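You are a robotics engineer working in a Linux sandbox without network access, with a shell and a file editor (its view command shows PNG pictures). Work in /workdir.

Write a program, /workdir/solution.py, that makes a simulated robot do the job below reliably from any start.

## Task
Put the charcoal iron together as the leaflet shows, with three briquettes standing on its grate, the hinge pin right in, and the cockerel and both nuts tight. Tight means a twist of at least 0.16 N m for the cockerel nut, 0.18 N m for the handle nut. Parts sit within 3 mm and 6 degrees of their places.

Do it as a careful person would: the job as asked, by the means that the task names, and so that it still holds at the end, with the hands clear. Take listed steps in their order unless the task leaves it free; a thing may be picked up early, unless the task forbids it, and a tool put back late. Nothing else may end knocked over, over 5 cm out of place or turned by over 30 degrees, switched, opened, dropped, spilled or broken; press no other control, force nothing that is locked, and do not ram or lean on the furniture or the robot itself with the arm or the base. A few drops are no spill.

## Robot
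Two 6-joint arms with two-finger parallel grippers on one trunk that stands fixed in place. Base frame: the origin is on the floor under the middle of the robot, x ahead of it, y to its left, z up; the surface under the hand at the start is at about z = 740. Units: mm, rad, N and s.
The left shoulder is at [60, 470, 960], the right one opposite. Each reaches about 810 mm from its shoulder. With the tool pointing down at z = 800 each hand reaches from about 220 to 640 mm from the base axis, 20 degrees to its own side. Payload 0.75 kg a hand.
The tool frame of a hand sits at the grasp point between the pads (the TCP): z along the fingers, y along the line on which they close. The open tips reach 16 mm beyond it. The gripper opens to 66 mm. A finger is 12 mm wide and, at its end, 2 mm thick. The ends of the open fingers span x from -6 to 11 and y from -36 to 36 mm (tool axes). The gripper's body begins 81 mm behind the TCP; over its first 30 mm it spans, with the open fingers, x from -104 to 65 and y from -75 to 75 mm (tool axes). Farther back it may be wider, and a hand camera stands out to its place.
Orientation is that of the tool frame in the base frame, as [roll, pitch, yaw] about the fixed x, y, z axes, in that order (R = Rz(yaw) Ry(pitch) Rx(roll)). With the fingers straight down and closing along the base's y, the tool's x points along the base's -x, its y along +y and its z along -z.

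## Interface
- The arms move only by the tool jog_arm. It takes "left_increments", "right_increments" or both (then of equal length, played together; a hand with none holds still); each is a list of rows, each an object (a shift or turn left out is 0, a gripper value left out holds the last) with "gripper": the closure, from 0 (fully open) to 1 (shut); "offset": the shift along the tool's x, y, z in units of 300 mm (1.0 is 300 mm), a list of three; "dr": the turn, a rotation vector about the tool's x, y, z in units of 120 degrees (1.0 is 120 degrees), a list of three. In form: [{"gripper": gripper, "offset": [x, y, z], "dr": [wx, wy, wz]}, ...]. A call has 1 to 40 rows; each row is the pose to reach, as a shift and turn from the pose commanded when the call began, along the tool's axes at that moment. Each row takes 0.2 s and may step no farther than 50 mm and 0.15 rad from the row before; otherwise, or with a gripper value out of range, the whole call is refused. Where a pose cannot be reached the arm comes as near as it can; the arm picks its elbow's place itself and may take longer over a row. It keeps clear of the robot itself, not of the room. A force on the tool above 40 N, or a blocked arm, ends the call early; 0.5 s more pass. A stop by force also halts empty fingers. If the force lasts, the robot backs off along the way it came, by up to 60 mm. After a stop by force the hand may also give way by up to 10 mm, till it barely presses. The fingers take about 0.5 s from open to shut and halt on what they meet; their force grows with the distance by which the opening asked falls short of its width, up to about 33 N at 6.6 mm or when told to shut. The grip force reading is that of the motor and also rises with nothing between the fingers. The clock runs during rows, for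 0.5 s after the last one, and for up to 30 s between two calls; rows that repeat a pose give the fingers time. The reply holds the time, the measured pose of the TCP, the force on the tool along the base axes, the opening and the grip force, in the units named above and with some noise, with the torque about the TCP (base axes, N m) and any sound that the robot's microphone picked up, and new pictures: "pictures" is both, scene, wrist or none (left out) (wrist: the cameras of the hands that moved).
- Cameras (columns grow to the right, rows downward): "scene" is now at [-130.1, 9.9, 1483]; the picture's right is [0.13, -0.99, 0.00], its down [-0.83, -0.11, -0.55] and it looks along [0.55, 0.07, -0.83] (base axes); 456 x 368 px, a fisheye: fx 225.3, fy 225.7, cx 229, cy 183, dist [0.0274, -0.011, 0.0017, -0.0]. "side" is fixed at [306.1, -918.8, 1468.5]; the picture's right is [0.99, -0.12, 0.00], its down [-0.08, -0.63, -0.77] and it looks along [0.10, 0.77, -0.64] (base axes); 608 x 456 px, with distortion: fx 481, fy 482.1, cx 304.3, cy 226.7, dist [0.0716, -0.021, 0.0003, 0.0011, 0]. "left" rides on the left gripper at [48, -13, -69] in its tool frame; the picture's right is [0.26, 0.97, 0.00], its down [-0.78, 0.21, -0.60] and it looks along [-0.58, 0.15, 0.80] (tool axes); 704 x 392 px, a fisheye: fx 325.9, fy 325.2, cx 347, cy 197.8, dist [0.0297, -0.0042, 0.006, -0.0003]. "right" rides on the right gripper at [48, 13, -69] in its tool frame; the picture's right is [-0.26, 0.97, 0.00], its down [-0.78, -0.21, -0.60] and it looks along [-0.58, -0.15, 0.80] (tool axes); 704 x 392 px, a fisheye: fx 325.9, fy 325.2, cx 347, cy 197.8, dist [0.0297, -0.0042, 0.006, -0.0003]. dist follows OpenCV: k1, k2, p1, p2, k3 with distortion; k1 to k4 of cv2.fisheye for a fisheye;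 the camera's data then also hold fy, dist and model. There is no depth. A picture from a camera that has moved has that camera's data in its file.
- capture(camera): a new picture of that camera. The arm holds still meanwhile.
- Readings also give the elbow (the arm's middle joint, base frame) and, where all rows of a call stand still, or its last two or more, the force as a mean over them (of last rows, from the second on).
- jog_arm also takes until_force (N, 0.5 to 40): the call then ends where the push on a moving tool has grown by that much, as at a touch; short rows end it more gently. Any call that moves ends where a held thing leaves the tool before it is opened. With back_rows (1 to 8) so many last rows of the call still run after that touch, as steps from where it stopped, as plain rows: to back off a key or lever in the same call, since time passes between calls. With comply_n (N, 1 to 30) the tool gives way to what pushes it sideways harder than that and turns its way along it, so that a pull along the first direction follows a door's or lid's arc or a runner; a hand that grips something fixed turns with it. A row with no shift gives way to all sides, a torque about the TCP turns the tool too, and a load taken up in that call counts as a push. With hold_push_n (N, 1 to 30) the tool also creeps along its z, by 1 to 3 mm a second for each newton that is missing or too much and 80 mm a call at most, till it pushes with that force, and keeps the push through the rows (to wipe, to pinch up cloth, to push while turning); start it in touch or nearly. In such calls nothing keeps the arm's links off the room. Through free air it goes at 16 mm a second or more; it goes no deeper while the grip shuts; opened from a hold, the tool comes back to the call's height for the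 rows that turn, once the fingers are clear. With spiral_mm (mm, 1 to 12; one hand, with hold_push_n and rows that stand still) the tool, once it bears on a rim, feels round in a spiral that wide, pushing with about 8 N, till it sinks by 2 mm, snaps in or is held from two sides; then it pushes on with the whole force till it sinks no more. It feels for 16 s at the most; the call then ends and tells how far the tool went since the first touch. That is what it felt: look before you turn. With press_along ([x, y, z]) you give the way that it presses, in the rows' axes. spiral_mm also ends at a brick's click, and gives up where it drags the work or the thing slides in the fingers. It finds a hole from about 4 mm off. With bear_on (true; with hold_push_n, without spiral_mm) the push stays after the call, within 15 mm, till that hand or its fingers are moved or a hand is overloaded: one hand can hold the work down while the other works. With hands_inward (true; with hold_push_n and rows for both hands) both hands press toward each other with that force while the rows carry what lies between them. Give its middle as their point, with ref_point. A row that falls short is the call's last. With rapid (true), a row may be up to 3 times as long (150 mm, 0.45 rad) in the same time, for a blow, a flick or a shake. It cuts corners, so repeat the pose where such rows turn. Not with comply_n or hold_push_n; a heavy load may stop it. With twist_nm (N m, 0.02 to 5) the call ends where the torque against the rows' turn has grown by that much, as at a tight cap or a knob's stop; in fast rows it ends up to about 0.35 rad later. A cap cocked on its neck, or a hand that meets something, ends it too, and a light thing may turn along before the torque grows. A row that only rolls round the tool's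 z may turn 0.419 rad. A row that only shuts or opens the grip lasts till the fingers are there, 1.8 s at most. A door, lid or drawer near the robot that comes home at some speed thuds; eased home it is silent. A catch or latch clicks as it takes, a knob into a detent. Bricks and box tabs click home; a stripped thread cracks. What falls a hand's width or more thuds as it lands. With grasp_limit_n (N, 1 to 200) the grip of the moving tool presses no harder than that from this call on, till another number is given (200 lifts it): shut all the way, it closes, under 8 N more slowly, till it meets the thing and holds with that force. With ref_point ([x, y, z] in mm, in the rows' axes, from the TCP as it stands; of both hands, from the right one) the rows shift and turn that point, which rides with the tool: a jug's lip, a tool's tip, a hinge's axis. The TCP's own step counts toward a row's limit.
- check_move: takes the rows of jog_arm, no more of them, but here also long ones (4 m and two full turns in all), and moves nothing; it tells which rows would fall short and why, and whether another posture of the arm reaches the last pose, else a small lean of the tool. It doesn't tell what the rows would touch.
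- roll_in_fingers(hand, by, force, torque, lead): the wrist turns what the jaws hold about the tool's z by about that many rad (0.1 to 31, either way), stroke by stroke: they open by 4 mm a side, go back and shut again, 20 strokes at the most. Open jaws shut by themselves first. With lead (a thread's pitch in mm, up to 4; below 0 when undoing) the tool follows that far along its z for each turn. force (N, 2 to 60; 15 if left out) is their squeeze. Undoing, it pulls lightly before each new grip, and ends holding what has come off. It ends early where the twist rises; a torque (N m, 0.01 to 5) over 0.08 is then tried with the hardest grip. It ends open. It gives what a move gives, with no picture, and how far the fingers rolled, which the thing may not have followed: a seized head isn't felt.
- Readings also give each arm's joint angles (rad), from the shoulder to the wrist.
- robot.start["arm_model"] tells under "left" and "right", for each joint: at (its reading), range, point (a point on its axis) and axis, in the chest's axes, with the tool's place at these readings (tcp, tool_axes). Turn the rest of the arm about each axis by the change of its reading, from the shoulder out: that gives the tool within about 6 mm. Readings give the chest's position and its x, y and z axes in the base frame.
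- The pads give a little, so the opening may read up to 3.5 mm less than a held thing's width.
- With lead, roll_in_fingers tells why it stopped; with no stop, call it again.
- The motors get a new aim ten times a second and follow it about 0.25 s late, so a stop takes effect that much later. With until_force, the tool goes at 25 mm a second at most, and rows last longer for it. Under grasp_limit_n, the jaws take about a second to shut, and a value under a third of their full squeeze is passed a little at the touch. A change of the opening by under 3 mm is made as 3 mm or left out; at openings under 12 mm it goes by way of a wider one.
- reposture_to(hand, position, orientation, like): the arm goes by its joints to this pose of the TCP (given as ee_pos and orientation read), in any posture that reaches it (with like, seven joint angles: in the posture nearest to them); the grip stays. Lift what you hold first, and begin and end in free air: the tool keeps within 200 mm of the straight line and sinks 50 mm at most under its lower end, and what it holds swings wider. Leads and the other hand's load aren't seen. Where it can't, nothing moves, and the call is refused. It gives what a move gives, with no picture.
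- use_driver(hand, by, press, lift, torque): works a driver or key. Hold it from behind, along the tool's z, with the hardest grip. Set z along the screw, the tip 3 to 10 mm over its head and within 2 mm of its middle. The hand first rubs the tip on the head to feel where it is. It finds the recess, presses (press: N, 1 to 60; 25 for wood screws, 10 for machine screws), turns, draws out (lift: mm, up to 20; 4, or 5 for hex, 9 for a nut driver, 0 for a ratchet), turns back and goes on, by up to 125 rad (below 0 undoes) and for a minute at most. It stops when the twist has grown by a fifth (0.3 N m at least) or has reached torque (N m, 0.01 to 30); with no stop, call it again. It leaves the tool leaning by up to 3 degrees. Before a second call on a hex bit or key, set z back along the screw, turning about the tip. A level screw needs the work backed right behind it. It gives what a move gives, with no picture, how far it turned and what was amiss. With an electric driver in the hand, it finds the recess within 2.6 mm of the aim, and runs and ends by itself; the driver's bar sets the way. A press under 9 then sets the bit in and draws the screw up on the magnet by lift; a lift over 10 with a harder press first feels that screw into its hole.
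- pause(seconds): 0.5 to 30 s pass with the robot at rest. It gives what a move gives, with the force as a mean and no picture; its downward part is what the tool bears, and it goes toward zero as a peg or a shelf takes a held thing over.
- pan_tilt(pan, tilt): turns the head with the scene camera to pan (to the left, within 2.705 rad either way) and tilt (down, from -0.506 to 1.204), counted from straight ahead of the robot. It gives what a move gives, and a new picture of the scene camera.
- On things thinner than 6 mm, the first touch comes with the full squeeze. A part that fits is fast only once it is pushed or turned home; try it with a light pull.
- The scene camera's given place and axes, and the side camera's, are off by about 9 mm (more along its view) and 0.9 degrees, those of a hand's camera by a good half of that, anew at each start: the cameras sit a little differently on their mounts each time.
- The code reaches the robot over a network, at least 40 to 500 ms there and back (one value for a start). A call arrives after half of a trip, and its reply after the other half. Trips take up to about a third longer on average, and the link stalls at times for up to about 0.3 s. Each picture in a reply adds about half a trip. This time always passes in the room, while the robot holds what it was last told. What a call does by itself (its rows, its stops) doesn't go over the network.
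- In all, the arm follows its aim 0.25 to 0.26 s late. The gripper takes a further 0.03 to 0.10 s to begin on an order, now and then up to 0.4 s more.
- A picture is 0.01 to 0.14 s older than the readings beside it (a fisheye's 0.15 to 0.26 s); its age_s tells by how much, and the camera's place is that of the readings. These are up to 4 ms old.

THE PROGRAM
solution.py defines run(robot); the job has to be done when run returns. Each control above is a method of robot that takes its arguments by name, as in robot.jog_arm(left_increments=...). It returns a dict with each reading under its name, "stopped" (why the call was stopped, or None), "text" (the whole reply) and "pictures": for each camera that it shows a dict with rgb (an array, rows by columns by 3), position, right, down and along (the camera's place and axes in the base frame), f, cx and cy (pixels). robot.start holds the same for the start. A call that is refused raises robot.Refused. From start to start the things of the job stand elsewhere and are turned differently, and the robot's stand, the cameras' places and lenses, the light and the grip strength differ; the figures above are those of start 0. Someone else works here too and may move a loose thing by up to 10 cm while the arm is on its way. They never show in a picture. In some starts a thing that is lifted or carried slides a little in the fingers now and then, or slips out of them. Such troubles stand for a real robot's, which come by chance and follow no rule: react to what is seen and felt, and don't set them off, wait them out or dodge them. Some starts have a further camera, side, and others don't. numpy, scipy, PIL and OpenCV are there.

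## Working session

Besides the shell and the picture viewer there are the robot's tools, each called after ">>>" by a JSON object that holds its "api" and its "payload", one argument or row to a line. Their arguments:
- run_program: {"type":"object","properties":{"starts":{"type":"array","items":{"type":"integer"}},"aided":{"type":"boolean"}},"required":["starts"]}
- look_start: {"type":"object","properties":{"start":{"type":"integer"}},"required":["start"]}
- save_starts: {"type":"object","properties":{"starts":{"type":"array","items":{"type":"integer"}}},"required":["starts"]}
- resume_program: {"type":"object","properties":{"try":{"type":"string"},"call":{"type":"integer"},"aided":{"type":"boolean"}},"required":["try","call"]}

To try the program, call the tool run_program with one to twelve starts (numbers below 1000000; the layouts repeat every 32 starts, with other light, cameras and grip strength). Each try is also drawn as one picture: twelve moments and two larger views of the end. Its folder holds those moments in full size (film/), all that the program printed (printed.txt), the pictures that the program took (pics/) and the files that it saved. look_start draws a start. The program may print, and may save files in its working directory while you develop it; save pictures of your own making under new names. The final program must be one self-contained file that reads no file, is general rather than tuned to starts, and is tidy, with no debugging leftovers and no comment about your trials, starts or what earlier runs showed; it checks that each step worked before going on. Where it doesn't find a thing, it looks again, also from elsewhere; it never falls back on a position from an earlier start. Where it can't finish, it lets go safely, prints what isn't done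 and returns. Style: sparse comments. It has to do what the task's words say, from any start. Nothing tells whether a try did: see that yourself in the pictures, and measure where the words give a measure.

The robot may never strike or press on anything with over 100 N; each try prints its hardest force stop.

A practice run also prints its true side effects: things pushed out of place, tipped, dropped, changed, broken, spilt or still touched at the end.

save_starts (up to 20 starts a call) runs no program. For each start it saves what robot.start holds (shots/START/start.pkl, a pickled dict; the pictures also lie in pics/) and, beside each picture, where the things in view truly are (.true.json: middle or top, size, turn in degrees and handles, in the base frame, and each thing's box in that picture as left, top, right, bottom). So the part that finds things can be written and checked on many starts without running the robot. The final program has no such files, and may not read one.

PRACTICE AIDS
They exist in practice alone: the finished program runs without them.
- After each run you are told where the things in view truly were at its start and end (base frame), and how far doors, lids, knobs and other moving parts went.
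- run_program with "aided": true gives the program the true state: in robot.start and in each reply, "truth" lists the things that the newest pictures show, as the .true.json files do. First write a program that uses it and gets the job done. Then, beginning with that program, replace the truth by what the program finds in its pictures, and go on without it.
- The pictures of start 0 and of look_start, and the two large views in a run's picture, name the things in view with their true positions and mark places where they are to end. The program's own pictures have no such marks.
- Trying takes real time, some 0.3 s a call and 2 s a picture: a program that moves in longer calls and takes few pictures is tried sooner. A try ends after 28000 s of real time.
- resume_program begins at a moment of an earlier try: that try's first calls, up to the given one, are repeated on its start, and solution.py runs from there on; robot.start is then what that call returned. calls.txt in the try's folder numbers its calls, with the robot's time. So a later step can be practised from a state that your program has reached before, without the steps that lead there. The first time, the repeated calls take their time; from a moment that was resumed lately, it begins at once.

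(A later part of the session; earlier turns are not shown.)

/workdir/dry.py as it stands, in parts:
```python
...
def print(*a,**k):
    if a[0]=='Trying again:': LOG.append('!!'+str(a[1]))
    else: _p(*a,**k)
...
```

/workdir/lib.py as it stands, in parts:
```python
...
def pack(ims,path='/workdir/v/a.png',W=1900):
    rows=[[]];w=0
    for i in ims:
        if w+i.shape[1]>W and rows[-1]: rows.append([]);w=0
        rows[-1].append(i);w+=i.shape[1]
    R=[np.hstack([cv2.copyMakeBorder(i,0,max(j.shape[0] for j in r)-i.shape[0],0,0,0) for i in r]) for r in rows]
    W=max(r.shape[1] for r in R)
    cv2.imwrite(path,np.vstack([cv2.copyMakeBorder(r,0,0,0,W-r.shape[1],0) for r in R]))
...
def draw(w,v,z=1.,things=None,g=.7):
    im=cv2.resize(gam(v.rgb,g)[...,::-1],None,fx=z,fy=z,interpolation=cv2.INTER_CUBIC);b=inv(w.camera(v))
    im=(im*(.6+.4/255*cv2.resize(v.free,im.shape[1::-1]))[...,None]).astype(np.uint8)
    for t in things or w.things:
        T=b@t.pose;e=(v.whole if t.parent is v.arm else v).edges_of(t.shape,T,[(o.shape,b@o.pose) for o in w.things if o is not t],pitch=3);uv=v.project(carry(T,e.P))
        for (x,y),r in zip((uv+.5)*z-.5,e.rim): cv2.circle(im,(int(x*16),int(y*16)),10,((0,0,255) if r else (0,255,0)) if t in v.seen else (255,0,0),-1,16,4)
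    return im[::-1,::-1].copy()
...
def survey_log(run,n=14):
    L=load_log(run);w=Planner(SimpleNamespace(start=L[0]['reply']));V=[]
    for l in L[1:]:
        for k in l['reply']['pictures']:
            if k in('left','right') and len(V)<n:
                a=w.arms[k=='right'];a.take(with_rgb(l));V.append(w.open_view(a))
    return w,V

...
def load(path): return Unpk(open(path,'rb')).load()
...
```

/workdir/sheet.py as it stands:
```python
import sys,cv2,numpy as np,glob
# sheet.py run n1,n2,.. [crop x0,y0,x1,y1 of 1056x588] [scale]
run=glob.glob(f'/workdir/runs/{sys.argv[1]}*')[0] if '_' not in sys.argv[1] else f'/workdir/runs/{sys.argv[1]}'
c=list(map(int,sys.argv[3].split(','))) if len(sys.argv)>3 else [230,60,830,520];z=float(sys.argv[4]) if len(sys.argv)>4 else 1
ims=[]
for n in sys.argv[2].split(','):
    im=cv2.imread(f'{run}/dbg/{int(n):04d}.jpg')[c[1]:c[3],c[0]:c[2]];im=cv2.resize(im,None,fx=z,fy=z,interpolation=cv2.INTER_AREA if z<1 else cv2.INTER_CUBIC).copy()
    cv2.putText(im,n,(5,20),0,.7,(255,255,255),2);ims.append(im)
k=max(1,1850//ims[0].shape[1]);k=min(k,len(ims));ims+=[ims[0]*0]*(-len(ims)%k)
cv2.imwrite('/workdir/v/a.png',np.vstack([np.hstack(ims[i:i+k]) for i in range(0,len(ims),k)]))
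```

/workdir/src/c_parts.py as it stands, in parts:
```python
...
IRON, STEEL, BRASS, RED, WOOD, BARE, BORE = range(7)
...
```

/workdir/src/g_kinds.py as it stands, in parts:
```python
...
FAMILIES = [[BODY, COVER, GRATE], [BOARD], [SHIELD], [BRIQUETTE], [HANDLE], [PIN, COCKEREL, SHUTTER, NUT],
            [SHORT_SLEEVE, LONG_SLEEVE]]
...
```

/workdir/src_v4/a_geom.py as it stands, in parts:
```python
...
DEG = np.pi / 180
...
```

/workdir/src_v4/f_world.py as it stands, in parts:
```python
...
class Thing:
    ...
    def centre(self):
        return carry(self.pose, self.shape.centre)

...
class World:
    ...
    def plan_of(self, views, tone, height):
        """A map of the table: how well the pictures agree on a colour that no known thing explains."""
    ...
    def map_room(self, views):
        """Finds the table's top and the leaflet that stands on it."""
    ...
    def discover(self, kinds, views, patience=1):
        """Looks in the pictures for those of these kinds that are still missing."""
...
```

```bash
cd /workdir; cat src/i_plan.py; head -30 runs/028_start111/trace.txt | cut -c1-220
```

```text
# Planning grips, and where the heavy body is dragged to

LIFTS = shift(z=np.array([0, 12, 30, 55]))
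FIRST_LOOK = shift(z=40), shift(z=-65)
BENCH = np.arange(290, 460, 15), np.arange(-210, 151, 15), np.arange(-180, 180, 12)
UNCHECKED = 0.7
RELAY = {COVER: 16, SHIELD: 16, GRATE: 6}  # what it costs to set a part down and take it anew
FOOTING, GYRATION = np.array([95.0, 0, 0]), 65.0


def effort(arm, tools, opening, weight=0.0):
    """What tool poses cost by reach, lean and view, apart from the things around; infinite if impossible."""
    cost = np.full(tools.shape[:-2], np.inf)
    sane = (tools[..., 2, 2] < -0.3) & (abs(tools[..., 2, 1]) < 0.55)
    T = tools[sane]
    q, slack = arm.solve(T, weight)
    w = opening / 2 + 2
    P = carry(T, [(-1.5, w, 16), (-1.5, -w, 16), (8.4, w, 16), (8.4, -w, 16), (67, 13 * arm.side, -57), (-109, 0, -89),
                  (-109, 0, -150), (-29, 78, -78), (-29, -78, -78), (29, 78, -78), (29, -78, -78)])
    platform = np.maximum(P[..., 0] - 185, P[..., 2] - 835).min(-1)
    clear = np.minimum(P[..., 2].min(-1) - TABLE, platform)
    sight = T[:, 2, :3] @ [-0.45, 0, 0.89]
    cost[sane] = np.where((slack > 0.02) & (clear > 0.3), 0.1 / (abs(slack) + 0.05) + 2 * (1 + T[:, 2, 2])
                          + 0.7 * (1 + sight) + 0.03 * abs(q[:, 5]) + np.maximum(2 - platform / 8, 0), np.inf)
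    return cost


def cheapest_chain(cost, grip_cost, fee, ending):
    """The cheapest places and grips, in turn, from place 0 to an ending, with up to three stops."""
    after, options, plans = ending, [], []
    for _ in range(4):
        put = (cost + after[:, None]).argmin(0)
        onward = cost + grip_cost + cost[put, np.arange(len(put))] + after[put]
        options.insert(0, (onward.argmin(1), put))
        chain, place = [], 0
        for grips, places in options:
            chain += [(place, grips[place]), (places[grips[place]], grips[place])]
            place = chain[-1][0]
        plans.append((onward[0].min(), chain))
        after = fee + onward.min(1)
    return min(plans, key=lambda plan: plan[0])


def footprint(P):
    """Roughly the distance of points, in the iron's frame, from the body as seen from above."""
    rear = np.where(P[..., 2] > 10, -22, 0)
    return np.maximum(abs(P[..., 1]) - half_width(P[..., 0]), np.maximum(rear - P[..., 0], P[..., 0] - 220))


@lru_cache(None)
def pulls(x, y):
    """How the body slides, step by step, when it is pulled in various directions at a point, and which of these push.

    A grip near the middle can steer it.
    """
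    arm = np.array([x, y, 0]) - FOOTING
    middle = norm(arm) < 30
    aside, steer = mesh(np.arange(-180, 180, 15), [-0.0015, 0, 0.0015]) if middle else (np.arange(-105, 106, 15), 0)
    v = turn(Z, heading(arm) + aside)[:, :3, 0]
    spin = np.outer(steer, Z) if middle else np.cross(arm, v) / GYRATION ** 2
    step = twist(15 * np.c_[v, spin] / norm(v + np.cross(spin, arm), axis=1)[:, None])
    paths = frame(FOOTING) @ np.stack([np.linalg.matrix_power(step, n) for n in range(1, 17)], 1) @ frame(-FOOTING)
    return paths, (steer != 0) if middle else abs(aside) > 90


def spoilt(poses):
    """What it costs to leave the body near poses in which it could not be worked on."""
    x, y, yaw = np.meshgrid(*BENCH, indexing="ij")
    return sum(12 * np.exp(-((x - p[0]) ** 2 + (y - p[1]) ** 2) / 50 ** 2 - (wrap(yaw - heading(T[:, 0])) / 30) ** 2)
               for T in poses for p in [carry(T, FOOTING)])


class Planner(Shop):
    def __init__(self, robot):
        super().__init__(robot)
        self.reserved, self.shunned, self.stuck, self.failures = [], [], [], Counter()

    def loose_things(self):
        return [t for t in self.things if t.parent is None and t.kind not in (*FIXED, BODY, SHIELD) and t not in self.stuck]

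    def lidded(self):
        return next((lid for lid in self.all(COVER) if isinstance(lid.parent, Thing)), None)

    def spots(self, thing):
        """Free poses on the table where a thing could be set down, and what each costs."""
        free = np.uint8(self.inland > 16)
        for P in self.reserved + self.shunned + [carry(t.pose, t.shape.corners) for t in self.things if t is not thing]:
            cv2.fillConvexPoly(free, cv2.convexHull(np.int32(cell_of(P).round())), 0)
        space = np.uint8(np.minimum(CELL * cv2.distanceTransform(free, cv2.DIST_L2, 3), 255))
        places = shift(*mesh(np.arange(280, 640, 30), np.arange(-540, 541, 30)), TABLE)
        places = places[pick(space, cell_of(places[:, :3, 3])) * 255 > 18]
        poses, fees = [], []
        for rank, (rest, period) in enumerate(r for r in thing.kind.rests if carry(r[0], thing.shape.corners)[:, 2].min() < 1):
            T = (places[:, None] @ turn(Z, np.arange(0, period, 30)) @ rest).reshape(-1, 4, 4)
            room = 255 * pick(space, cell_of(carry(T, thing.shape.skin(15)))).min(1)
            poses.append(T[room > 12])
            fees.append(1.5 + (rank > 0) + 8 / room[room > 12] + norm(carry(poses[-1], thing.shape.centre) - thing.centre, axis=1) / 500)
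        return np.concatenate(poses), np.concatenate(fees)

    def hindrance(self, arm, thing, pose, grip, way, skip):
        """What the things around add to the cost of a grip at a pose, and the gaps to them."""
        tool = pose @ grip.T
        tools = way @ tool
        q, slack = arm.solve(tools, thing.kind.weight)
        if slack.min() < 0.01 or abs(np.diff(q, axis=0)).max() > 1.5:
            return np.inf, {}
        if way is LIFTS:
            tools = np.concatenate([tools, [FIRST_LOOK[0] @ tool @ FIRST_LOOK[1]]])
        gaps = {key: gap.min() for key, gap in self.gaps(arm, tools, grip.release, skip=[thing]).items()}
        least = min(gap + 1.5 * (key is None or key in self.all(BOARD) + self.all(STAND)) + 6 * (key is None) for key, gap in gaps.items() if key not in skip)
        needed = 1.5 if grip in thing.kind.grips else -0.5
        return np.inf if least < needed or gaps[None] < needed - 1.3 else 2.5 * max(1 - least / 10, 0) ** 2 + 0.05 / (slack.min() + 0.05), gaps

    @lru_cache(None)
    def grips(self, kind, arm):
        """The grips in which the hand keeps off the part itself."""
        return [g for g in kind.grips if min(
            separation(shape, g.T[None], 4, kind.shape, np.eye(4))[0] - margin
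            for shape, margin in ((finger_shape(g.opening), 0.2), (palm_shape(arm.side), 2))) > 0]

    def within_reach(self, thing):
        return any(np.isfinite(effort(arm, LIFTS[:, None] @ thing.pose @ thing.kind.same @ grip.T, grip.opening).max(0)).any()
                   for arm in self.arms for grip in self.grips(thing.kind, arm))

    def plan(self, thing, goal, way=None, skip=()):
        """The grips and puts that take a thing to its goal or, if no way in is given, aside to wait for that."""
        kind = thing.kind
        holds = [(arm, grip) for arm in self.arms for grip in self.grips(kind, arm)]
        grip_cost = [grip.cost + self.failures[arm, grip] for arm, grip in holds]
        if thing.parent:
            holds.append((thing.parent, Grip(inv(thing.local), thing.grip.width, thing.grip.final)))
            grip_cost.append(0)
        for stops in (False, True)[way is None:]:
            spots, fees = self.spots(thing) if stops else (np.zeros((0, 4, 4)), np.zeros(0))
            poses = np.concatenate([[thing.pose, goal], spots])[:, None] @ kind.same
            cost = np.stack([effort(arm, poses @ grip.T, grip.opening, kind.weight) for arm, grip in holds], -1)
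            cost[1, :, [not grip.final for _, grip in holds]] = np.inf
            cost, checked = cost + UNCHECKED, {}
            if thing.parent:
                cost[0], cost[0, 0, -1], checked[0, 0, len(holds) - 1] = np.inf, 0, {}
            least, fee = cost.min(1), np.r_[np.inf, np.inf, fees]
            ending = np.r_[np.inf, 0, fees + np.inf]
            if way is None:
                ending = fee + (least + np.minimum(least[1], 2 + RELAY.get(kind, 3)))[:, :len(holds) - bool(thing.parent)].min(1)
            for _ in range(500):
                total, chain = cheapest_chain(least, np.array(grip_cost), fee, ending)
                chain = [(place, cost[place, :, hold].argmin(), hold) for place, hold in chain]
                fresh = [link for link in chain if link not in checked]
                if total > (40 if stops else 6.5):
                    break
                if not fresh:
                    return [SimpleNamespace(arm=holds[h][0], grip=holds[h][1], same=kind.same[s], pose=poses[p, s],
                                            gaps=checked[p, s, h]) for p, s, h in chain]
                p, s, h = fresh[0]
                extra, checked[p, s, h] = self.hindrance(holds[h][0], thing, poses[p, s], holds[h][1], way if p == 1 else LIFTS, skip)
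                cost[p, s, h] += extra - UNCHECKED
                least[p, h] = cost[p, :, h].min()
        return None

    def bench_costs(self, steps):
        """What these steps of the assembly would cost with the body at each pose of a grid."""
        x, y, yaw = mesh(*BENCH)
        poses = shift(x, y, TABLE) @ turn(Z, yaw) @ frame(-FOOTING)
        room, crowd = self.obstruction(poses)
        total = np.where(room > 12, 0.0, np.inf)
        for step in sorted(steps, key=lambda s: s.kind not in (COVER, SHIELD, PIN)):
            kind, live = step.kind, np.isfinite(total)
            built = [(BODY.shape, np.eye(4))] + [(s.kind.shape, s.seat) for s in STEPS[:step.number]]
            things = [t for t in self.all(kind) if t.parent is None]
            costs = []
            for arm in self.arms:
                grips = np.array([g.T for g in self.grips(kind, arm) if g.final])
                pick_up = np.mean([np.minimum(effort(arm, (t.pose @ kind.same)[:, None] @ grips, 30, kind.weight).min(0), 1 + RELAY.get(kind, 3))
                                   for t in things] or np.zeros((1, len(grips))), 0)
                holds = step.way[0] @ kind.same[::1 + len(kind.same) // 20, None] @ grips
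                holds, pick_up = holds.reshape(-1, 4, 4), np.tile(pick_up, len(holds))
                hand = finger_shape(kind.grips[0].release), palm_shape(arm.side)
                use = np.flatnonzero((holds[:, 2, 2] < (-0.9 if kind in (SHORT_SLEEVE, LONG_SLEEVE) else -0.3))
                                     & (np.min([separation(part, holds, 8, *other) for part in hand for other in built], 0) > 1.5))
                use = use[::1 + len(use) // 14]
                tools = poses[live, None, None] @ np.stack([holds[use], step.way[-1] @ inv(step.way[0]) @ holds[use]])
                costs.append((effort(arm, tools, 30, kind.weight).max(1) + pick_up[use]).min(1))
            total[live] += np.min(costs, 0)
        total = (total - min(total.min(), 999)).reshape([len(r) for r in BENCH])
        return total + 0.4 * uniform_filter(np.minimum(total, 20), 3, mode=("nearest", "nearest", "wrap"))

    def obstruction(self, poses):
        """For poses of the body: the room from the table's edge and what must stay, and the loose things too near."""
        loose, back = self.loose_things(), inv(poses)
        room = 255 * pick(self.inland, cell_of(carry(poses, np.c_[mirrored(STATIONS[::2], WIDTHS[::2]), np.zeros(8)]))).min(-1) + 2
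        crowd = np.zeros(room.shape, int)
        for thing in self.things:
            if thing.root.kind is not BODY:
                P = carry(thing.pose, thing.shape.skin(14))
                P = P[P[:, 2] < TABLE + 110]
                P[:, 2] = TABLE + 30 * (thing.kind is not BOARD)
                near = norm((carry(poses, FOOTING) - thing.centre)[..., :2], axis=-1) < thing.shape.radius + 150
                gap = np.full(room.shape, 99.0)
                gap[near] = footprint(carry(back[near], np.unique((P / 8).round(), axis=0) * 8)).min(-1)
                if thing in loose:
                    crowd |= (gap < 20) << loose.index(thing)
                else:
                    room = np.minimum(room, gap)
        return room, crowd

    def drags(self, pose, banned):
        """The single drags of the body from a pose, with their costs and the loose things in their way."""
        found, least = [], min(self.obstruction(pose[None])[0][0] - 1, 12)
        for arm in self.arms:
            best = {}
            for grip in [LUMP] if self.lidded() else self.grips(BODY, arm):
                if (arm, grip) not in banned and np.isfinite(effort(arm, pose @ grip.T, grip.opening)):
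                    best.setdefault(tuple(carry(grip.T, [3.4, 0, 7])[:2].round()), []).append(grip)
            for point, grips in best.items():
                paths, awkward = pose @ pulls(*point)[0], pulls(*point)[1]
                tools = paths @ np.array([g.T for g in grips])[:, None, None]
                jumps = abs(np.diff(arm.solve(tools)[0], axis=2, prepend=arm.solve(tools[:, :, :1])[0])).max(-1) > 1
                cost = np.maximum.accumulate(np.where(jumps, np.inf, effort(arm, tools, 15)), 2)
                room, crowd = self.obstruction(paths)
                crowd, which = np.bitwise_or.accumulate(crowd, 1), cost.argmin(0)
                cost = cost.min(0) + 1 + 0.03 * np.arange(16) + 0.6 * awkward[:, None]
                found += [SimpleNamespace(arm=arm, grip=grips[which[i, n]], path=paths[i, :n + 1], cost=cost[i, n], crowd=crowd[i, n])
                          for i, n in np.argwhere(np.isfinite(cost) & (np.minimum.accumulate(room, 1) > least))]
        return found

    def plan_drags(self, pose, bench, banned):
        """The drags, if any, that are worth their cost."""
        x, y, yaw = mesh(*BENCH)
        good = np.argsort(bench.ravel())[:400:2]

        def worth(poses):
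            at = np.c_[carry(poses, FOOTING)[:, :2], heading(poses[..., 0])]
            cell = np.int32(((at - [r[0] for r in BENCH]) / [15, 15, 12]).round()) % [999, 999, 30]
            there = np.where((cell < bench.shape).all(1), bench[tuple(np.minimum(cell, np.array(bench.shape) - 1).T)], np.inf)
            way = np.hypot(at[:, :1] - x[good], at[:, 1:2] - y[good]) / 60 + abs(wrap(at[:, 2:] - yaw[good])) / 40
            return there, (bench.ravel()[good] + way).min(1)

        beam = [(0.0, 0, [], pose)]
        best = worth(pose[None])[0][0] - 0.8, []
        for _ in range(4):
            reached = [(cost + d.cost + 1.5 * int(d.crowd & ~crowd).bit_count(), crowd | d.crowd, steps + [d], d.path[-1])
                       for cost, crowd, steps, start in beam if cost + 1.3 < best[0] for d in self.drags(start, banned)]
            if not reached:
                break
            costs, (there, hope) = np.array([r[0] for r in reached]), worth(np.array([r[3] for r in reached]))
            best = min(best, ((costs + there).min(), reached[(costs + there).argmin()][2]), key=lambda plan: plan[0])
            beam = []
            for i in np.argsort(costs + hope):
                if all(norm((reached[i][3] - other[3])[:2] @ [[0, 200], [0, 0], [0, 0], [1, 1]], axis=0).max() > 50 for other in beam):
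                    beam.append(reached[i])
                if len(beam) == 6:
                    break
        if not np.isfinite(best[0]):
            raise Trouble("no way was found to bring the body within reach")
        return best[1]
0 0s == CK 0 cpu0
24 88s identify missing ['shield', 'briquette', 'handle', 'hinge pin', 'shutter', 'short sleeve', 'long sleeve']
24 88s identify missing ['shield', 'briquette', 'handle', 'hinge pin', 'shutter', 'short sleeve', 'long sleeve']
24 88s !! Trying again: no free way for the hand
24 88s == CK 0 cpu26
37 163s identify missing ['shield', 'briquette', 'handle', 'hinge pin', 'shutter', 'short sleeve', 'long sleeve']
37 163s identify missing ['shield', 'briquette', 'handle', 'hinge pin', 'shutter', 'short sleeve', 'long sleeve']
48 221s identify missing ['shield', 'briquette', 'handle', 'hinge pin', 'shutter', 'short sleeve', 'long sleeve']
48 221s == CK 0 cpu44
48 221s !! Trying again: no way was found to bring the body within reach
48 221s == CK 0 cpu51
48 221s !! Trying again: no way was found to bring the body within reach
48 221s == CK 0 cpu55
48 221s !! Trying again: no way was found to bring the body within reach
48 221s == CK 0 cpu58
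48 221s !! Trying again: no way was found to bring the body within reach
48 221s == CK 0 cpu62
48 221s !! Trying again: no way was found to bring the body within reach
48 221s == CK 0 cpu66
48 221s !! Trying again: no way was found to bring the body within reach
48 221s == CK 0 cpu70
48 221s !! Trying again: no way was found to bring the body within reach
```

```bash
cd /workdir; export OMP_NUM_THREADS=1; cat > /tmp/a.py <<'E'
exec(open('lib.py').read())
w,V=survey_log('028_start111')
for f in FAMILIES[:2]: w.discover(f,V)
w.map_room(V);print(w.bounds,[ (t.kind.name,t.centre.round()) for t in w.things],[ (a.offsets/DEG) for a in w.arms],w.tints)
o=lambda im:cv2.cvtColor(im,cv2.COLOR_GRAY2BGR).transpose(1,0,2)[::-1,::-1].copy()
ims=[o(w.plan_of(V,BARE,0)),o(w.plan_of(V,STEEL,2)),o(np.uint8(255*(w.inland>0)))]
ims+=[cv2.resize(draw(w,v),None,fx=.53,fy=.53) for v in V]
pack(ims)
E
python3 /tmp/a.py
```

```text
[[   0. -569.  740.]
 [ 900. -307. 2000.]] [('body', array([482.,  96., 787.])), ('grate', array([488., 458., 768.])), ('lid', array([322., 408., 791.])), ('board', array([ 396., -199.,  752.])), ('leaflet', array([758.,  57., 874.]))] [array([-0.23,  0.11, -0.19, -0.02,  0.8 , -4.89]), array([ 0.48, -0.11,  0.3 , -0.63, -1.21,  2.46])] {'left': (np.float32(0.0639137), np.float32(0.22019136)), 'right': (np.float32(0.07881543), np.float32(0.24062628))}
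```

View /workdir/v/a.png

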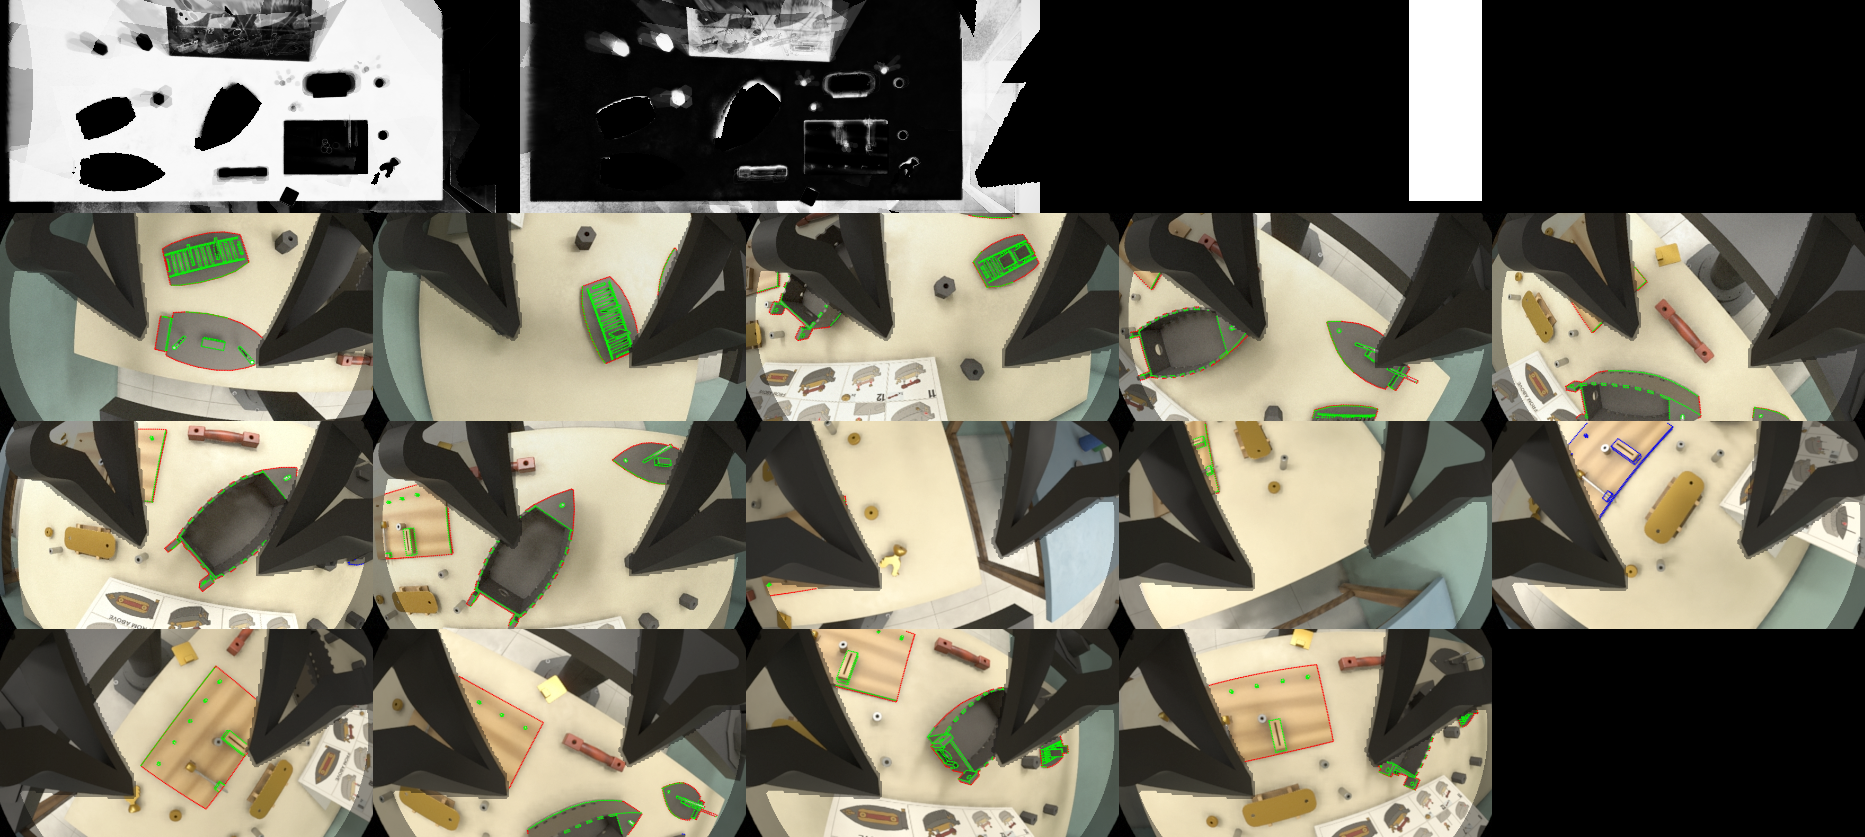

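```bash
cd /workdir; awk '$1>=436 && $1<=578' runs/028_start137/trace.txt | cut -c1-170 | grep -v "== CK" | grep -v close; awk '$1>=743 && $1<=792' runs/028_start137/trace.txt | cut -c1-170 | grep stroke
```

```text
436 1127s look l cockerel:0.48/0.88[-0.9  0.3  1.5][0.2 3.2 0.1]
436 1127s plan cockerel[492.  92. 821.] l0@[492.  92.] l3@[330.  61.]
439 1144s look l lid:0.80/0.23[ 0.7 -0.7  3.4][0.3 1.1 0.3] cockerel:0.48/0.88[ 2.3  0.  -2.6][-0.  -3.9 -0. ]
440 1147s look l lid:0.48/0.42[-0.3 -0.6 -0.8][-0.3  0.1  0.2] cockerel:0.51/0.87[ 0.6 -0.3  0.3][-0.3 -0.4  0.2]
441 1152s look l lid:0.83/0.34[ 0.2  0.1 -0.6][ 0.5  0.3 -0. ] cockerel:0.52/0.88[ 0.2 -0.1  0.1][-0.  -0.1  0.6]
444 1160s look l cockerel:0.49/0.86[-0.5  0.5 -0.2][ 0.5  0.5 -0.1]
445 1161s approach l gap7.7 F[ 2. -2.  2.] [ 1.2 -0.   1. ]
446 1163s slide l gap7.7 F[ 1. -2.  2.] 7.4 [-0.7  0.6 -1.2] 1.2
448 1166s bear l gap7.7 F[ 0. -2.  7.] 0.4 [-1.2  1.4 -4.9]
450 1176s pulled l gap7.7 F[  1.  -0. -15.] False 5.5 0.1
457 1189s stroke l gap7.4 F[-1.  3. 10.] 148.0 [ 3.5 -2.   1.5] [0.13, 0.01, 0.03] False False
463 1200s stroke l gap7.7 F[-4.  5.  9.] 148.0 [ 4.3 -2.1  0.8] [-0.01, -0.04, 0.05] False False
469 1211s stroke l gap7.7 F[-3.  4. 12.] 148.0 [ 3.2 -1.5 -0.1] [0.04, 0.01, 0.06] False False
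475 1222s stroke l gap7.7 F[-2.  2.  9.] 148.0 [ 2.4 -1.4 -0.1] [0.14, 0.1, 0.06] False False
481 1233s stroke l gap7.7 F[-4.  4. 10.] 148.0 [ 3.3 -1.4  0.6] [0.05, -0.08, 0.02] False False
487 1244s stroke l gap7.7 F[-6.  7.  6.] 148.0 [ 2.7 -1.1  0.5] [-0.21, -0.2, 0.09] False False
493 1254s stroke l gap7.7 F[-6.  8.  6.] 148.0 [ 2.2 -0.9 -0.9] [-0.2, -0.2, 0.12] False False
499 1267s stroke l gap7.7 F[-5.  9.  8.] 148.0 [ 2.6 -0.9  0.1] [-0.15, -0.1, 0.07] False False
505 1278s stroke l gap7.7 F[-5.  8.  5.] 148.0 [ 2.9 -0.8 -0. ] [-0.11, -0.25, 0.03] False False
511 1289s stroke l gap7.7 F[-1.  0. 10.] 148.0 [ 2.1 -0.3  0.4] [0.12, 0.08, 0.01] False False
517 1299s stroke l gap8.9 F[1. 1. 0.] 57.9 [0. 0. 0.] [0.22, 0.19, -0.4] True False
525 1310s !! Trying again: the cockerel was not gripped well
526 1312s look l cockerel:-
526 1312s seated cockerel[330.  63. 849.] [0. 0. 0.] [0. 0. 0.] score0.33 n436 share0.82
528 1320s look l cockerel:0.41/0.90[-1.5 -3.9 -3.7][-1.1  1.3 -2.2]
528 1320s seated cockerel[329.  65. 845.] [ 1.6  0.9 -3.8] [ 0.4 -1.3 -0.9] score0.41 n394 share0.90
529 1326s look l cockerel:0.48/1.00[ 4.2 -4.8  2.5][ 1.4  0.5 -5.4]
529 1326s !! Trying again: there is no room to grip the cockerel
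530 1328s look l cockerel:0.58/1.00[-1.4 -0.7  2.2][ 0.7  2.2 -2. ]
530 1328s seated cockerel[322.  62. 851.] [ 1.2 -0.1  1.8] [-1.  -1.5 -1.1] score0.58 n340 share1.00
531 1331s look l cockerel:0.57/1.00[-0.1 -0.4  0.6][-0.1  0.5 -0.6]
532 1333s look l cockerel:0.58/1.00[-0.  -0.7  0.6][-0.4  0.9 -0.1]
533 1335s look l cockerel:0.53/0.97[-0.4  0.1 -0.3][0.  0.5 0.6]
535 1338s reached l gap17.0 F[ 1. -1.  2.] [-0.5 -0.4 -1.2]
541 1346s stroke l gap7.7 F[-0.  1.  1.] -115.9 [0. 0. 0.] [-0.12, -0.05, -0.17] True False
547 1353s stroke l gap7.7 F[ 2. -3.  4.] -114.4 [0. 0. 0.] [0.06, 0.14, 0.12] True True
551 1359s look l cockerel:0.57/1.00[-1.4  0.4  2.9][0.4 2.  2. ]
551 1359s seated cockerel[322.  62. 851.] [ 0.9 -0.7  2.3] [-1.  -1.5  1.3] score0.57 n503 share1.00
551 1359s plan short sleeve[ 278. -211.  750.] r15@[ 278. -211.] r14@[297. -96.]
553 1369s look r short sleeve:0.64/1.00[ 0.1  0.5 -0.9][-0.2 -0.5 -0.4]
554 1372s look r short sleeve:-
555 1374s look r short sleeve:-
557 1377s reached r gap25.4 F[1. 1. 2.] [ 0.  -1.6 -1.5]
560 1381s !! Trying again: the short sleeve was not gripped well
560 1381s plan short sleeve[ 278. -211.  750.] r15@[ 278. -211.] r15@[297. -96.]
563 1394s look r short sleeve:-
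563 1394s lost short sleeve[ 278. -211.  750.]
563 1394s !! Trying again: the short sleeve is not where it was
564 1400s identify missing []
564 1400s plan short sleeve[ 269. -156.  750.] r30@[ 269. -156.] r30@[ 280. -210.] r0@[ 280. -210.] r1@[297. -96.]
566 1413s look r short sleeve:0.70/1.00[ 0.8  1.7 -2.7][-0.9 -0.3 -0.7]
567 1416s look r short sleeve:0.61/1.00[ 0.5  1.  -0.9][-0.6 -0.   0.7]
568 1418s look r short sleeve:0.55/1.00[-0.   0.6 -0.2][-1.   0.2 -3.7]
570 1421s reached r gap25.9 F[-1. -2.  3.] [-0.3 -0.7 -0.8]
572 1425s look r short sleeve:0.56/0.67[ 0.4 -0.3  0.4][-1.6 -0.1  0.6]
572 1425s plan short sleeve[ 269. -156.  804.] r30@[ 269. -156.] r31@[ 280. -210.] r0@[ 280. -210.] r1@[295. -96.]
573 1431s look r short sleeve:0.72/0.65[ 0.1  0.5 -0.2][-0.2  0.4 -0. ]
577 1438s bear r gap14.2 F[-5. -4. 13.] 0.3 [-0.7 -1.4 -3.8]
751 1858s stroke r gap24.0 F[-1. -2.  1.] 146.7 [ 0.6 -1.   0.9] [-0.02, 0.03, 0.04] False False
756 1870s stroke r gap24.0 F[ 1.  2. -2.] 146.7 [ 0.4 -1.1  0.4] [-0.01, -0.07, 0.07] False False
761 1881s stroke r gap24.7 F[-3. -4.  2.] 146.7 [ 0.6  0.2 -0.1] [0.01, -0.13, 0.07] False False
766 1894s stroke r gap25.0 F[ 5.  8. -1.] 146.7 [ 0.7 -1.1  1.1] [-0.1, 0.23, 0.03] False False
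771 1906s stroke r gap25.0 F[-4. -5. -0.] 146.7 [ 0.5 -0.3  0.4] [-0.01, -0.07, 0.05] False False
776 1918s stroke r gap24.0 F[ 3.  5. -3.] 146.7 [ 1.  -0.9  1.6] [-0.05, 0.08, 0.04] False False
781 1928s stroke r gap24.0 F[1. 2. 1.] -24.2 [0. 0. 0.] [0.02, 0.01, -0.17] True False
787 1934s stroke r gap24.0 F[-1. -2.  0.] -11.5 [0. 0. 0.] [0.11, -0.08, -0.1] True True
```

```bash
cd /workdir; export OMP_NUM_THREADS=1; ls runs/028_start137/dbg | tr '\n' ' ' | sed 's/.jpg//g' | cut -c330-900; python3 sheet.py 028_start137 526,528,529,530,551 0,0,1056,588 .58
```

```text
 0217 0221 0222 0223 0224 0234 0235 0236 0237 0241 0243 0244 0245 0255 0257 0258 0259 0263 0265 0266 0267 0270 0276 0277 0278 0281 0287 0288 0289 0292 0303 0307 0308 0309 0313 0315 0324 0326 0327 0328 0332 0334 0343 0346 0347 0348 0357 0358 0361 0362 0363 0367 0369 0370 0371 0374 0390 0391 0393 0394 0395 0399 0400 0407 0410 0411 0412 0416 0418 0419 0426 0430 0431 0432 0436 0439 0440 0441 0444 0526 0528 0529 0530 0531 0532 0533 0551 0553 0554 0555 0563 0566 0567 0568 0572 0573 0580 0581 0582 0583 0587 0589 0590 0591 0600 0602 0603 0604 0608 0610 0611 0612 0615 0624 
```

View /workdir/v/a.png

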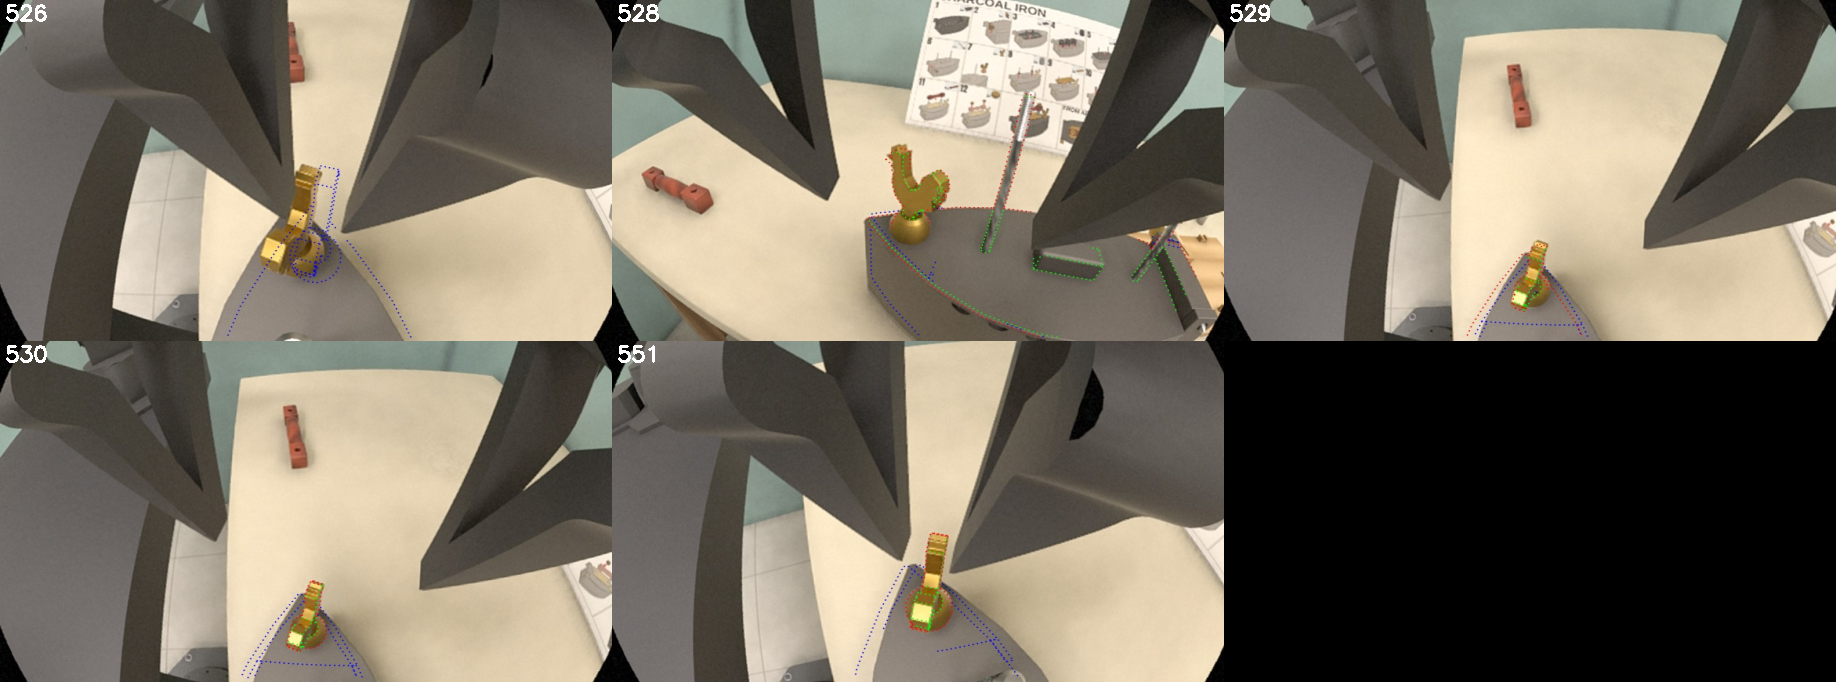

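```bash
cd /workdir; export OMP_NUM_THREADS=1; cat dry.py why.py; grep -E "^(8|18|27) " dry0.txt | cut -c1-1200; timeout 500 python3 why.py 8,18,27 2>&1 | cut -c1-170
```

```text
# dry run of the planning with perfect sensing: python3 dry.py layouts [seed]
exec(open('/workdir/lib.py').read())
rng=np.random.default_rng(int(sys.argv[2]) if len(sys.argv)>2 else 0)
class Fake:
    class Refused(Exception): pass
    def __init__(s,start): s.start=start;s.T={h:rpose(start,h) for h in('left','right')};s.gap={'left':66,'right':66};s.t=0;s.n=0;s.pics=0
    def reply(s):
        r=dict(stopped=None,text='',pictures={},time=s.t);s.n+=1
        for h,T in s.T.items(): r.update({h+'_ee_pos':T[:3,3],h+'_orientation':Rotation.from_matrix(T[:3,:3]).as_euler('xyz'),h+'_finger_gap':s.gap[h],h+'_wrist_force':[0,0,0],h+'_ft_torque':[0,0,0]})
        return r
    def jog_arm(s,pictures='none',**k):
        h='left' if 'left_increments' in k else 'right';rows=k[h+'_increments'];assert len(rows)<=40
        M=twist(np.array([np.r_[np.array(r.get('offset',[0,0,0]))*300,np.array(r.get('dr',[0,0,0]))*120*DEG] for r in rows]))
        d=untwist(inv(np.concatenate([[np.eye(4)],M[:-1]]))@M)
        roll=abs(d[:,:5]).max()<1e-6
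        if norm(d[:,:3],axis=1).max()>50 or norm(d[:,3:],axis=1).max()>(.419 if roll else .15): raise s.Refused('row too long')
        T=s.T[h]@M;sl=inverse(1 if h=='right' else -1,T)[1]
        if sl.min()<-.03 and s.n>3: print('   LIMIT',h,sl.min().round(2),STEPS[len(w.fitted)].kind.name)
        s.T[h]=T[-1];s.t+=.2*len(rows)+.8;s.pics+=pictures!='none'
        if 'gripper' in rows[-1]: s.gap[h]=66*(1-rows[-1]['gripper'])
        return s.reply()
    def reposture_to(s,hand,position,orientation,like):
        s.T[hand]=frame(position,Rotation.from_euler('xyz',orientation).as_matrix());return s.reply()
Arm.lags=lambda s,q:(0*np.asarray(q),0*np.asarray(q))
Arm.tune=lambda s:None
class Quit(Exception): pass
class Dry(Job):
    def recover(s):
        super().recover();s.nt=getattr(s,'nt',0)+1
        if s.nt>2: raise Quit
    def first_survey(s): s.come_in()
    def look(s,arm,*a,**k): return True
    def sight(s,fit,only=True): return 1
    def close(s,arm,kind,grip): arm.grip(0);arm.gap=arm.robot.gap[arm.name]=grip.width
    def bear(s,arm,aim,*a): s.glide(arm,aim,4);return 0
    def start_thread(s,fit): s.glide(fit.arm,fit.aim(4));fit.arm.roll(2*WIND);fit.wind(fit.arm.wrist)
    def tighten(s,fit): s.attach(fit);fit.tight=True;fit.arm.grip(30);s.rise(fit.arm,40)
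    def gauge(s,*a): return 0
    def match(s,*a,**k): pass
    def snap(s,arm): return None
    def lose(s,t): assert t.parent is None;LOG.append('lost')
    def rake(s,t):
        a=s.arms[1];super().rake(t);LOG.append('RAKE');i=unit((shoulder(1)-t.centre)*[1,1,0]);d=wrap(2*(heading(i)-heading(t.pose[:,0])))/2
        t.local=frame(t.centre+20*i)@turn(Z,np.sign(d)*min(abs(d),35))@frame(-t.centre)@t.local
    def drag(s,body,move):
        super().drag(body,move);body.local=body.local@frame(FOOTING)@shift(*rng.normal(0,4,2))@turn(Z,rng.normal(0,3))@frame(-FOOTING)
        if s.lidded() is None: pass
def TRACE(w,what,*a):
    if what=='plan': LOG.append(f"{a[0].kind.name[:5]}:"+(' '.join(f"{l.arm.name[0]}{angle((l.pose@l.grip.T)[:3,2],-Z):.0f}" for l in a[1]) if a[1] else 'NONE'))
    if what=='dragged': LOG.append('D%d,%d,%d'%(*carry(a[0].pose,FOOTING)[:2],heading(a[0].pose[:,0])));CNT['drag']+=1
    if what=='bear': pass
_sd=Hands.set_down
def sd(s,thing,link): CNT['put '+thing.kind.name]+=1;_sd(s,thing,link)
Hands.set_down=sd
def build(st):
    start=pickle.load(open(f'/workdir/shots/{st}/start.pkl','rb'));w=Dry(Fake(start));w.gone=[]
    K={v:k for k in KINDS for n,v in TN.items() if k.name==n};K.update({'parts board':BOARD,'shield rest':STAND})
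    tr={}
    for f in glob.glob(f'/workdir/shots/{st}/pics/*.true.json'):
        j=json.load(open(f));j=j if isinstance(j,list) else j.get('things',j)
    for x in TR[st]:
        k=K.get(x['name'])
        if k is None: continue
        c=np.array(x['centre']);yaw=x['yaw'];lying=x['tilt']>45
        if k is PIN:
            R=turn(Z,yaw+90)@turn(Y,90);w.add(BOARD,shift(*c[:2],TABLE)@turn(Z,yaw+90)@shift(-41,70),0,0)
        elif k is SHUTTER: R=turn(Z,yaw+180)
        elif k is COCKEREL: R=turn(Z,yaw+177)@turn(X,rng.choice([-1,1])*x['tilt'])
        elif lying: R=turn(Z,yaw)@turn(X,90)
        else: R=turn(Z,yaw+30*(k is BRIQUETTE))
        if k is SHIELD: w.add(STAND,shift(*c[:2],TABLE)@turn(Z,yaw),0,0)
        P=carry(R,k.shape.corners);mid=(P.min(0)+P.max(0))/2 if k is COCKEREL and lying else carry(R,k.shape.centre)
        T=frame(np.r_[c[:2]-mid[:2],(x['foot_top_z'][0] if k is not COCKEREL else 740+8*(c[2]>755 and lying) if lying else x['foot_top_z'][0])-P[:,2].min()])@R
        w.add(k,T,0,0)
    for k in [k for f in FAMILIES for k in f]:
        while len(w.all(k))<k.count:
            free=[t for t in w.all(BOARD)];pass
            t=w.add(k,shift(500,-400,TABLE),0,0);sp=w.spots(t)[0];t.local=sp[rng.choice(np.flatnonzero((sp[:,1,3]<-400)&(sp[:,0,3]>450)))]
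    P=np.concatenate([carry(t.pose,t.shape.corners) for t in w.things]);front=min(P[:,0].min()-10,290);left=min(max(P[:,1].max()+15,545,w.all(COVER)[0].centre[1]+300),755);w.arms[0].low=LOW if left>630 else STOOPED;right=min(left-1285,P[:,1].min()-15)
    x,y,_=GRID.transpose(2,0,1);w.inland=np.uint8(np.clip(np.min([x-front,y-right,left-y],0),0,255));w.bounds=np.array([(0,right-20,TABLE),(900,left+20,2000)])
    far=max(carry(t.pose,t.shape.corners)[:,0].max() for t in w.things if abs(t.centre[1])<230)
    w.add(LEAFLET,shift(max(far+25,690),0,TABLE),0,0)
    return w
_p=print
def print(*a,**k):
    if a[0]=='Trying again:': LOG.append('!!'+str(a[1]))
    else: _p(*a,**k)
FRONT={};PINYAW=SHYAW=0
if __name__=='__main__':
  for st in map(int,sys.argv[1].split(',')):
    LOG=[];CNT=Counter();t0=time.time();w=build(st)
    r=w.arms[0].robot
    try: ok=w.work()
    except Quit: ok=False
    if not ok:
        w.setbacks=None
        for a in w.arms: a.robot=None
        w.pending=None;w.failures=Counter();dump(w,f'dw/{st}.pkl')
    print(st,'OK' if ok else f'FAIL at {len(w.fitted)}',f'sim{r.t:.0f} calls{r.n} cpu{time.time()-t0:.0f}',dict(CNT),w.gone or '',flush=True)
    if not ok or len(sys.argv)>3: print('   ',' | '.join(LOG))
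exec(open('/workdir/lib.py').read())
ims=[]
for a in sys.argv[1].split(','):
    st,_,name=a.partition(':');w=load(f'dw/{st}.pkl');step=STEPS[len(w.fitted)];body=w.all(BODY)[0];print(st,'body',carry(body.pose,FOOTING).round(),heading(body.pose[:,0]).round(),[a.held and a.held.kind.name for a in w.arms])
    k=next(k for k in KINDS if k.name.startswith(name)) if name else step.kind;step=next(s for s in STEPS[len(w.fitted):] if s.kind is k)
    for t in w.all(k):
        if t.parent is None: why(w,t,top=4)
    goal=body.pose@step.seat
    if not name: why(w,t,goal,body.pose@step.way@inv(goal),top=3)
    print('  spots',len(w.spots(t)[0]));ims.append(topview(w,[(P,(255,0,255)) for P in w.reserved[-1:]]))
pack(ims)
8 FAIL at 15 sim1279 calls546 cpu43 {'put shutter': 2, 'put handle': 1, 'drag': 4, 'put briquette': 1, 'put short sleeve': 3, 'put long sleeve': 1, 'put cockerel': 2, 'put nut': 3} 
18 FAIL at 6 sim583 calls254 cpu31 {'put lid': 1, 'put handle': 2, 'drag': 3, 'put briquette': 2} 
27 FAIL at 11 sim886 calls378 cpu41 {'put handle': 1, 'put short sleeve': 1, 'put shutter': 1, 'drag': 3, 'put briquette': 1, 'put cockerel': 2} 
8 body [382. -26. 740.] -28.0 [None, 'nut']
  nut [422. -47. 911.] 23 options
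     r g0 w25.9 lean0 c0.5 e0.9 handle5.6 lid12.0
     r g0 w25.9 lean0 c0.5 e0.9 handle5.6 lid12.0
     r g0 w25.9 lean0 c0.5 e1.6 handle3.1 lid12.1
  spots 255
18 body [310. -35. 740.] 97.0 [None, None]
  hinge pin [ 431. -470.  756.] 80 options
     r g13 w16 lean0 c0.3 e0.6 board4.0 table12.0
     r g1 w16 lean0 c0.3 e0.6 board4.0 table12.0
     r g12 w16 lean0 c0.3 e1.0 board2.5 table10.5
     r g0 w16 lean0 c0.3 e1.0 board2.5 table10.5
  hinge pin [ 329. -142.  826.] 26 options
     r g1 w16 lean15 c0.5 e1.5 body2.8 lid4.8
     r g0 w16 lean15 c0.5 e1.5 body2.6 lid4.3
     r g1 w16 lean0 c0.3 e1.8 body1.8 lid4.3
  spots 1898
27 body [361.  60. 740.] 79.0 [None, None]
  long sleeve [302. -86. 745.] 4 options
     r g12 w16.2 lean0 c0.3 einf lid-5.9 body-5.3
     r g13 w16.2 lean0 c0.8 einf lid-6.1 body-5.3
     r g13 w16.2 lean0 c0.3 einf lid-6.3 body-5.3
     r g12 w16.2 lean0 c0.3 einf lid-6.4 body-5.3
  long sleeve [ 544. -259.  759.] 193 options
     r g2 w16.2 lean15 c0.3 e0.1 table21.9 board24.3
     r g2 w16.2 lean15 c0.3 e0.1 table21.9 board24.0
     r g2 w16.2 lean15 c0.3 e0.1 table21.9 board24.2
     r g2 w16.2 lean15 c0.3 e0.1 table21.9 board24.1
  long sleeve [349.  -4. 862.] 160 options
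     r g2 w16.2 lean15 c0.3 e0.3 lid7.2 shield19.4
     l g2 w16.2 lean15 c0.3 e0.3 lid7.2 shield19.6
     r g2 w16.2 lean15 c0.3 e0.3 lid7.1 shield21.5
  spots 1555
```

```bash
cd /workdir; export OMP_NUM_THREADS=1; python3 - <<'E'
import pickle,collections,numpy as np
TR=pickle.load(open('truth0.pkl','rb'))
c=collections.defaultdict(collections.Counter)
for st in range(32):
    for x in TR[st]: c[x['name']][round(x['centre'][2])]+=1
for k,v in c.items(): print(k,dict(v))
E
grep -h " look " runs/028_start1{00,19,37}/trace.txt | grep -c ":-"; grep -h -B3 reached runs/028_start1{00,19,37}/trace.txt | grep ":-"
```

```text
charcoal iron body {787: 32}
air shutter {746: 28, 754: 1, 751: 2, 752: 1}
fire grate {768: 32}
charcoal briquette {762: 96}
iron lid {792: 32}
hinge pin {756: 32}
heat shield {759: 32}
wooden handle {752: 32}
short sleeve {758: 12, 750: 51, 747: 1}
long sleeve {759: 47, 767: 13, 747: 4}
cockerel nut {749: 18, 752: 5, 757: 4, 753: 3, 755: 1, 758: 1}
handle nut {747: 32}
35
94 299s look l body:-
554 1372s look r short sleeve:-
555 1374s look r short sleeve:-
```

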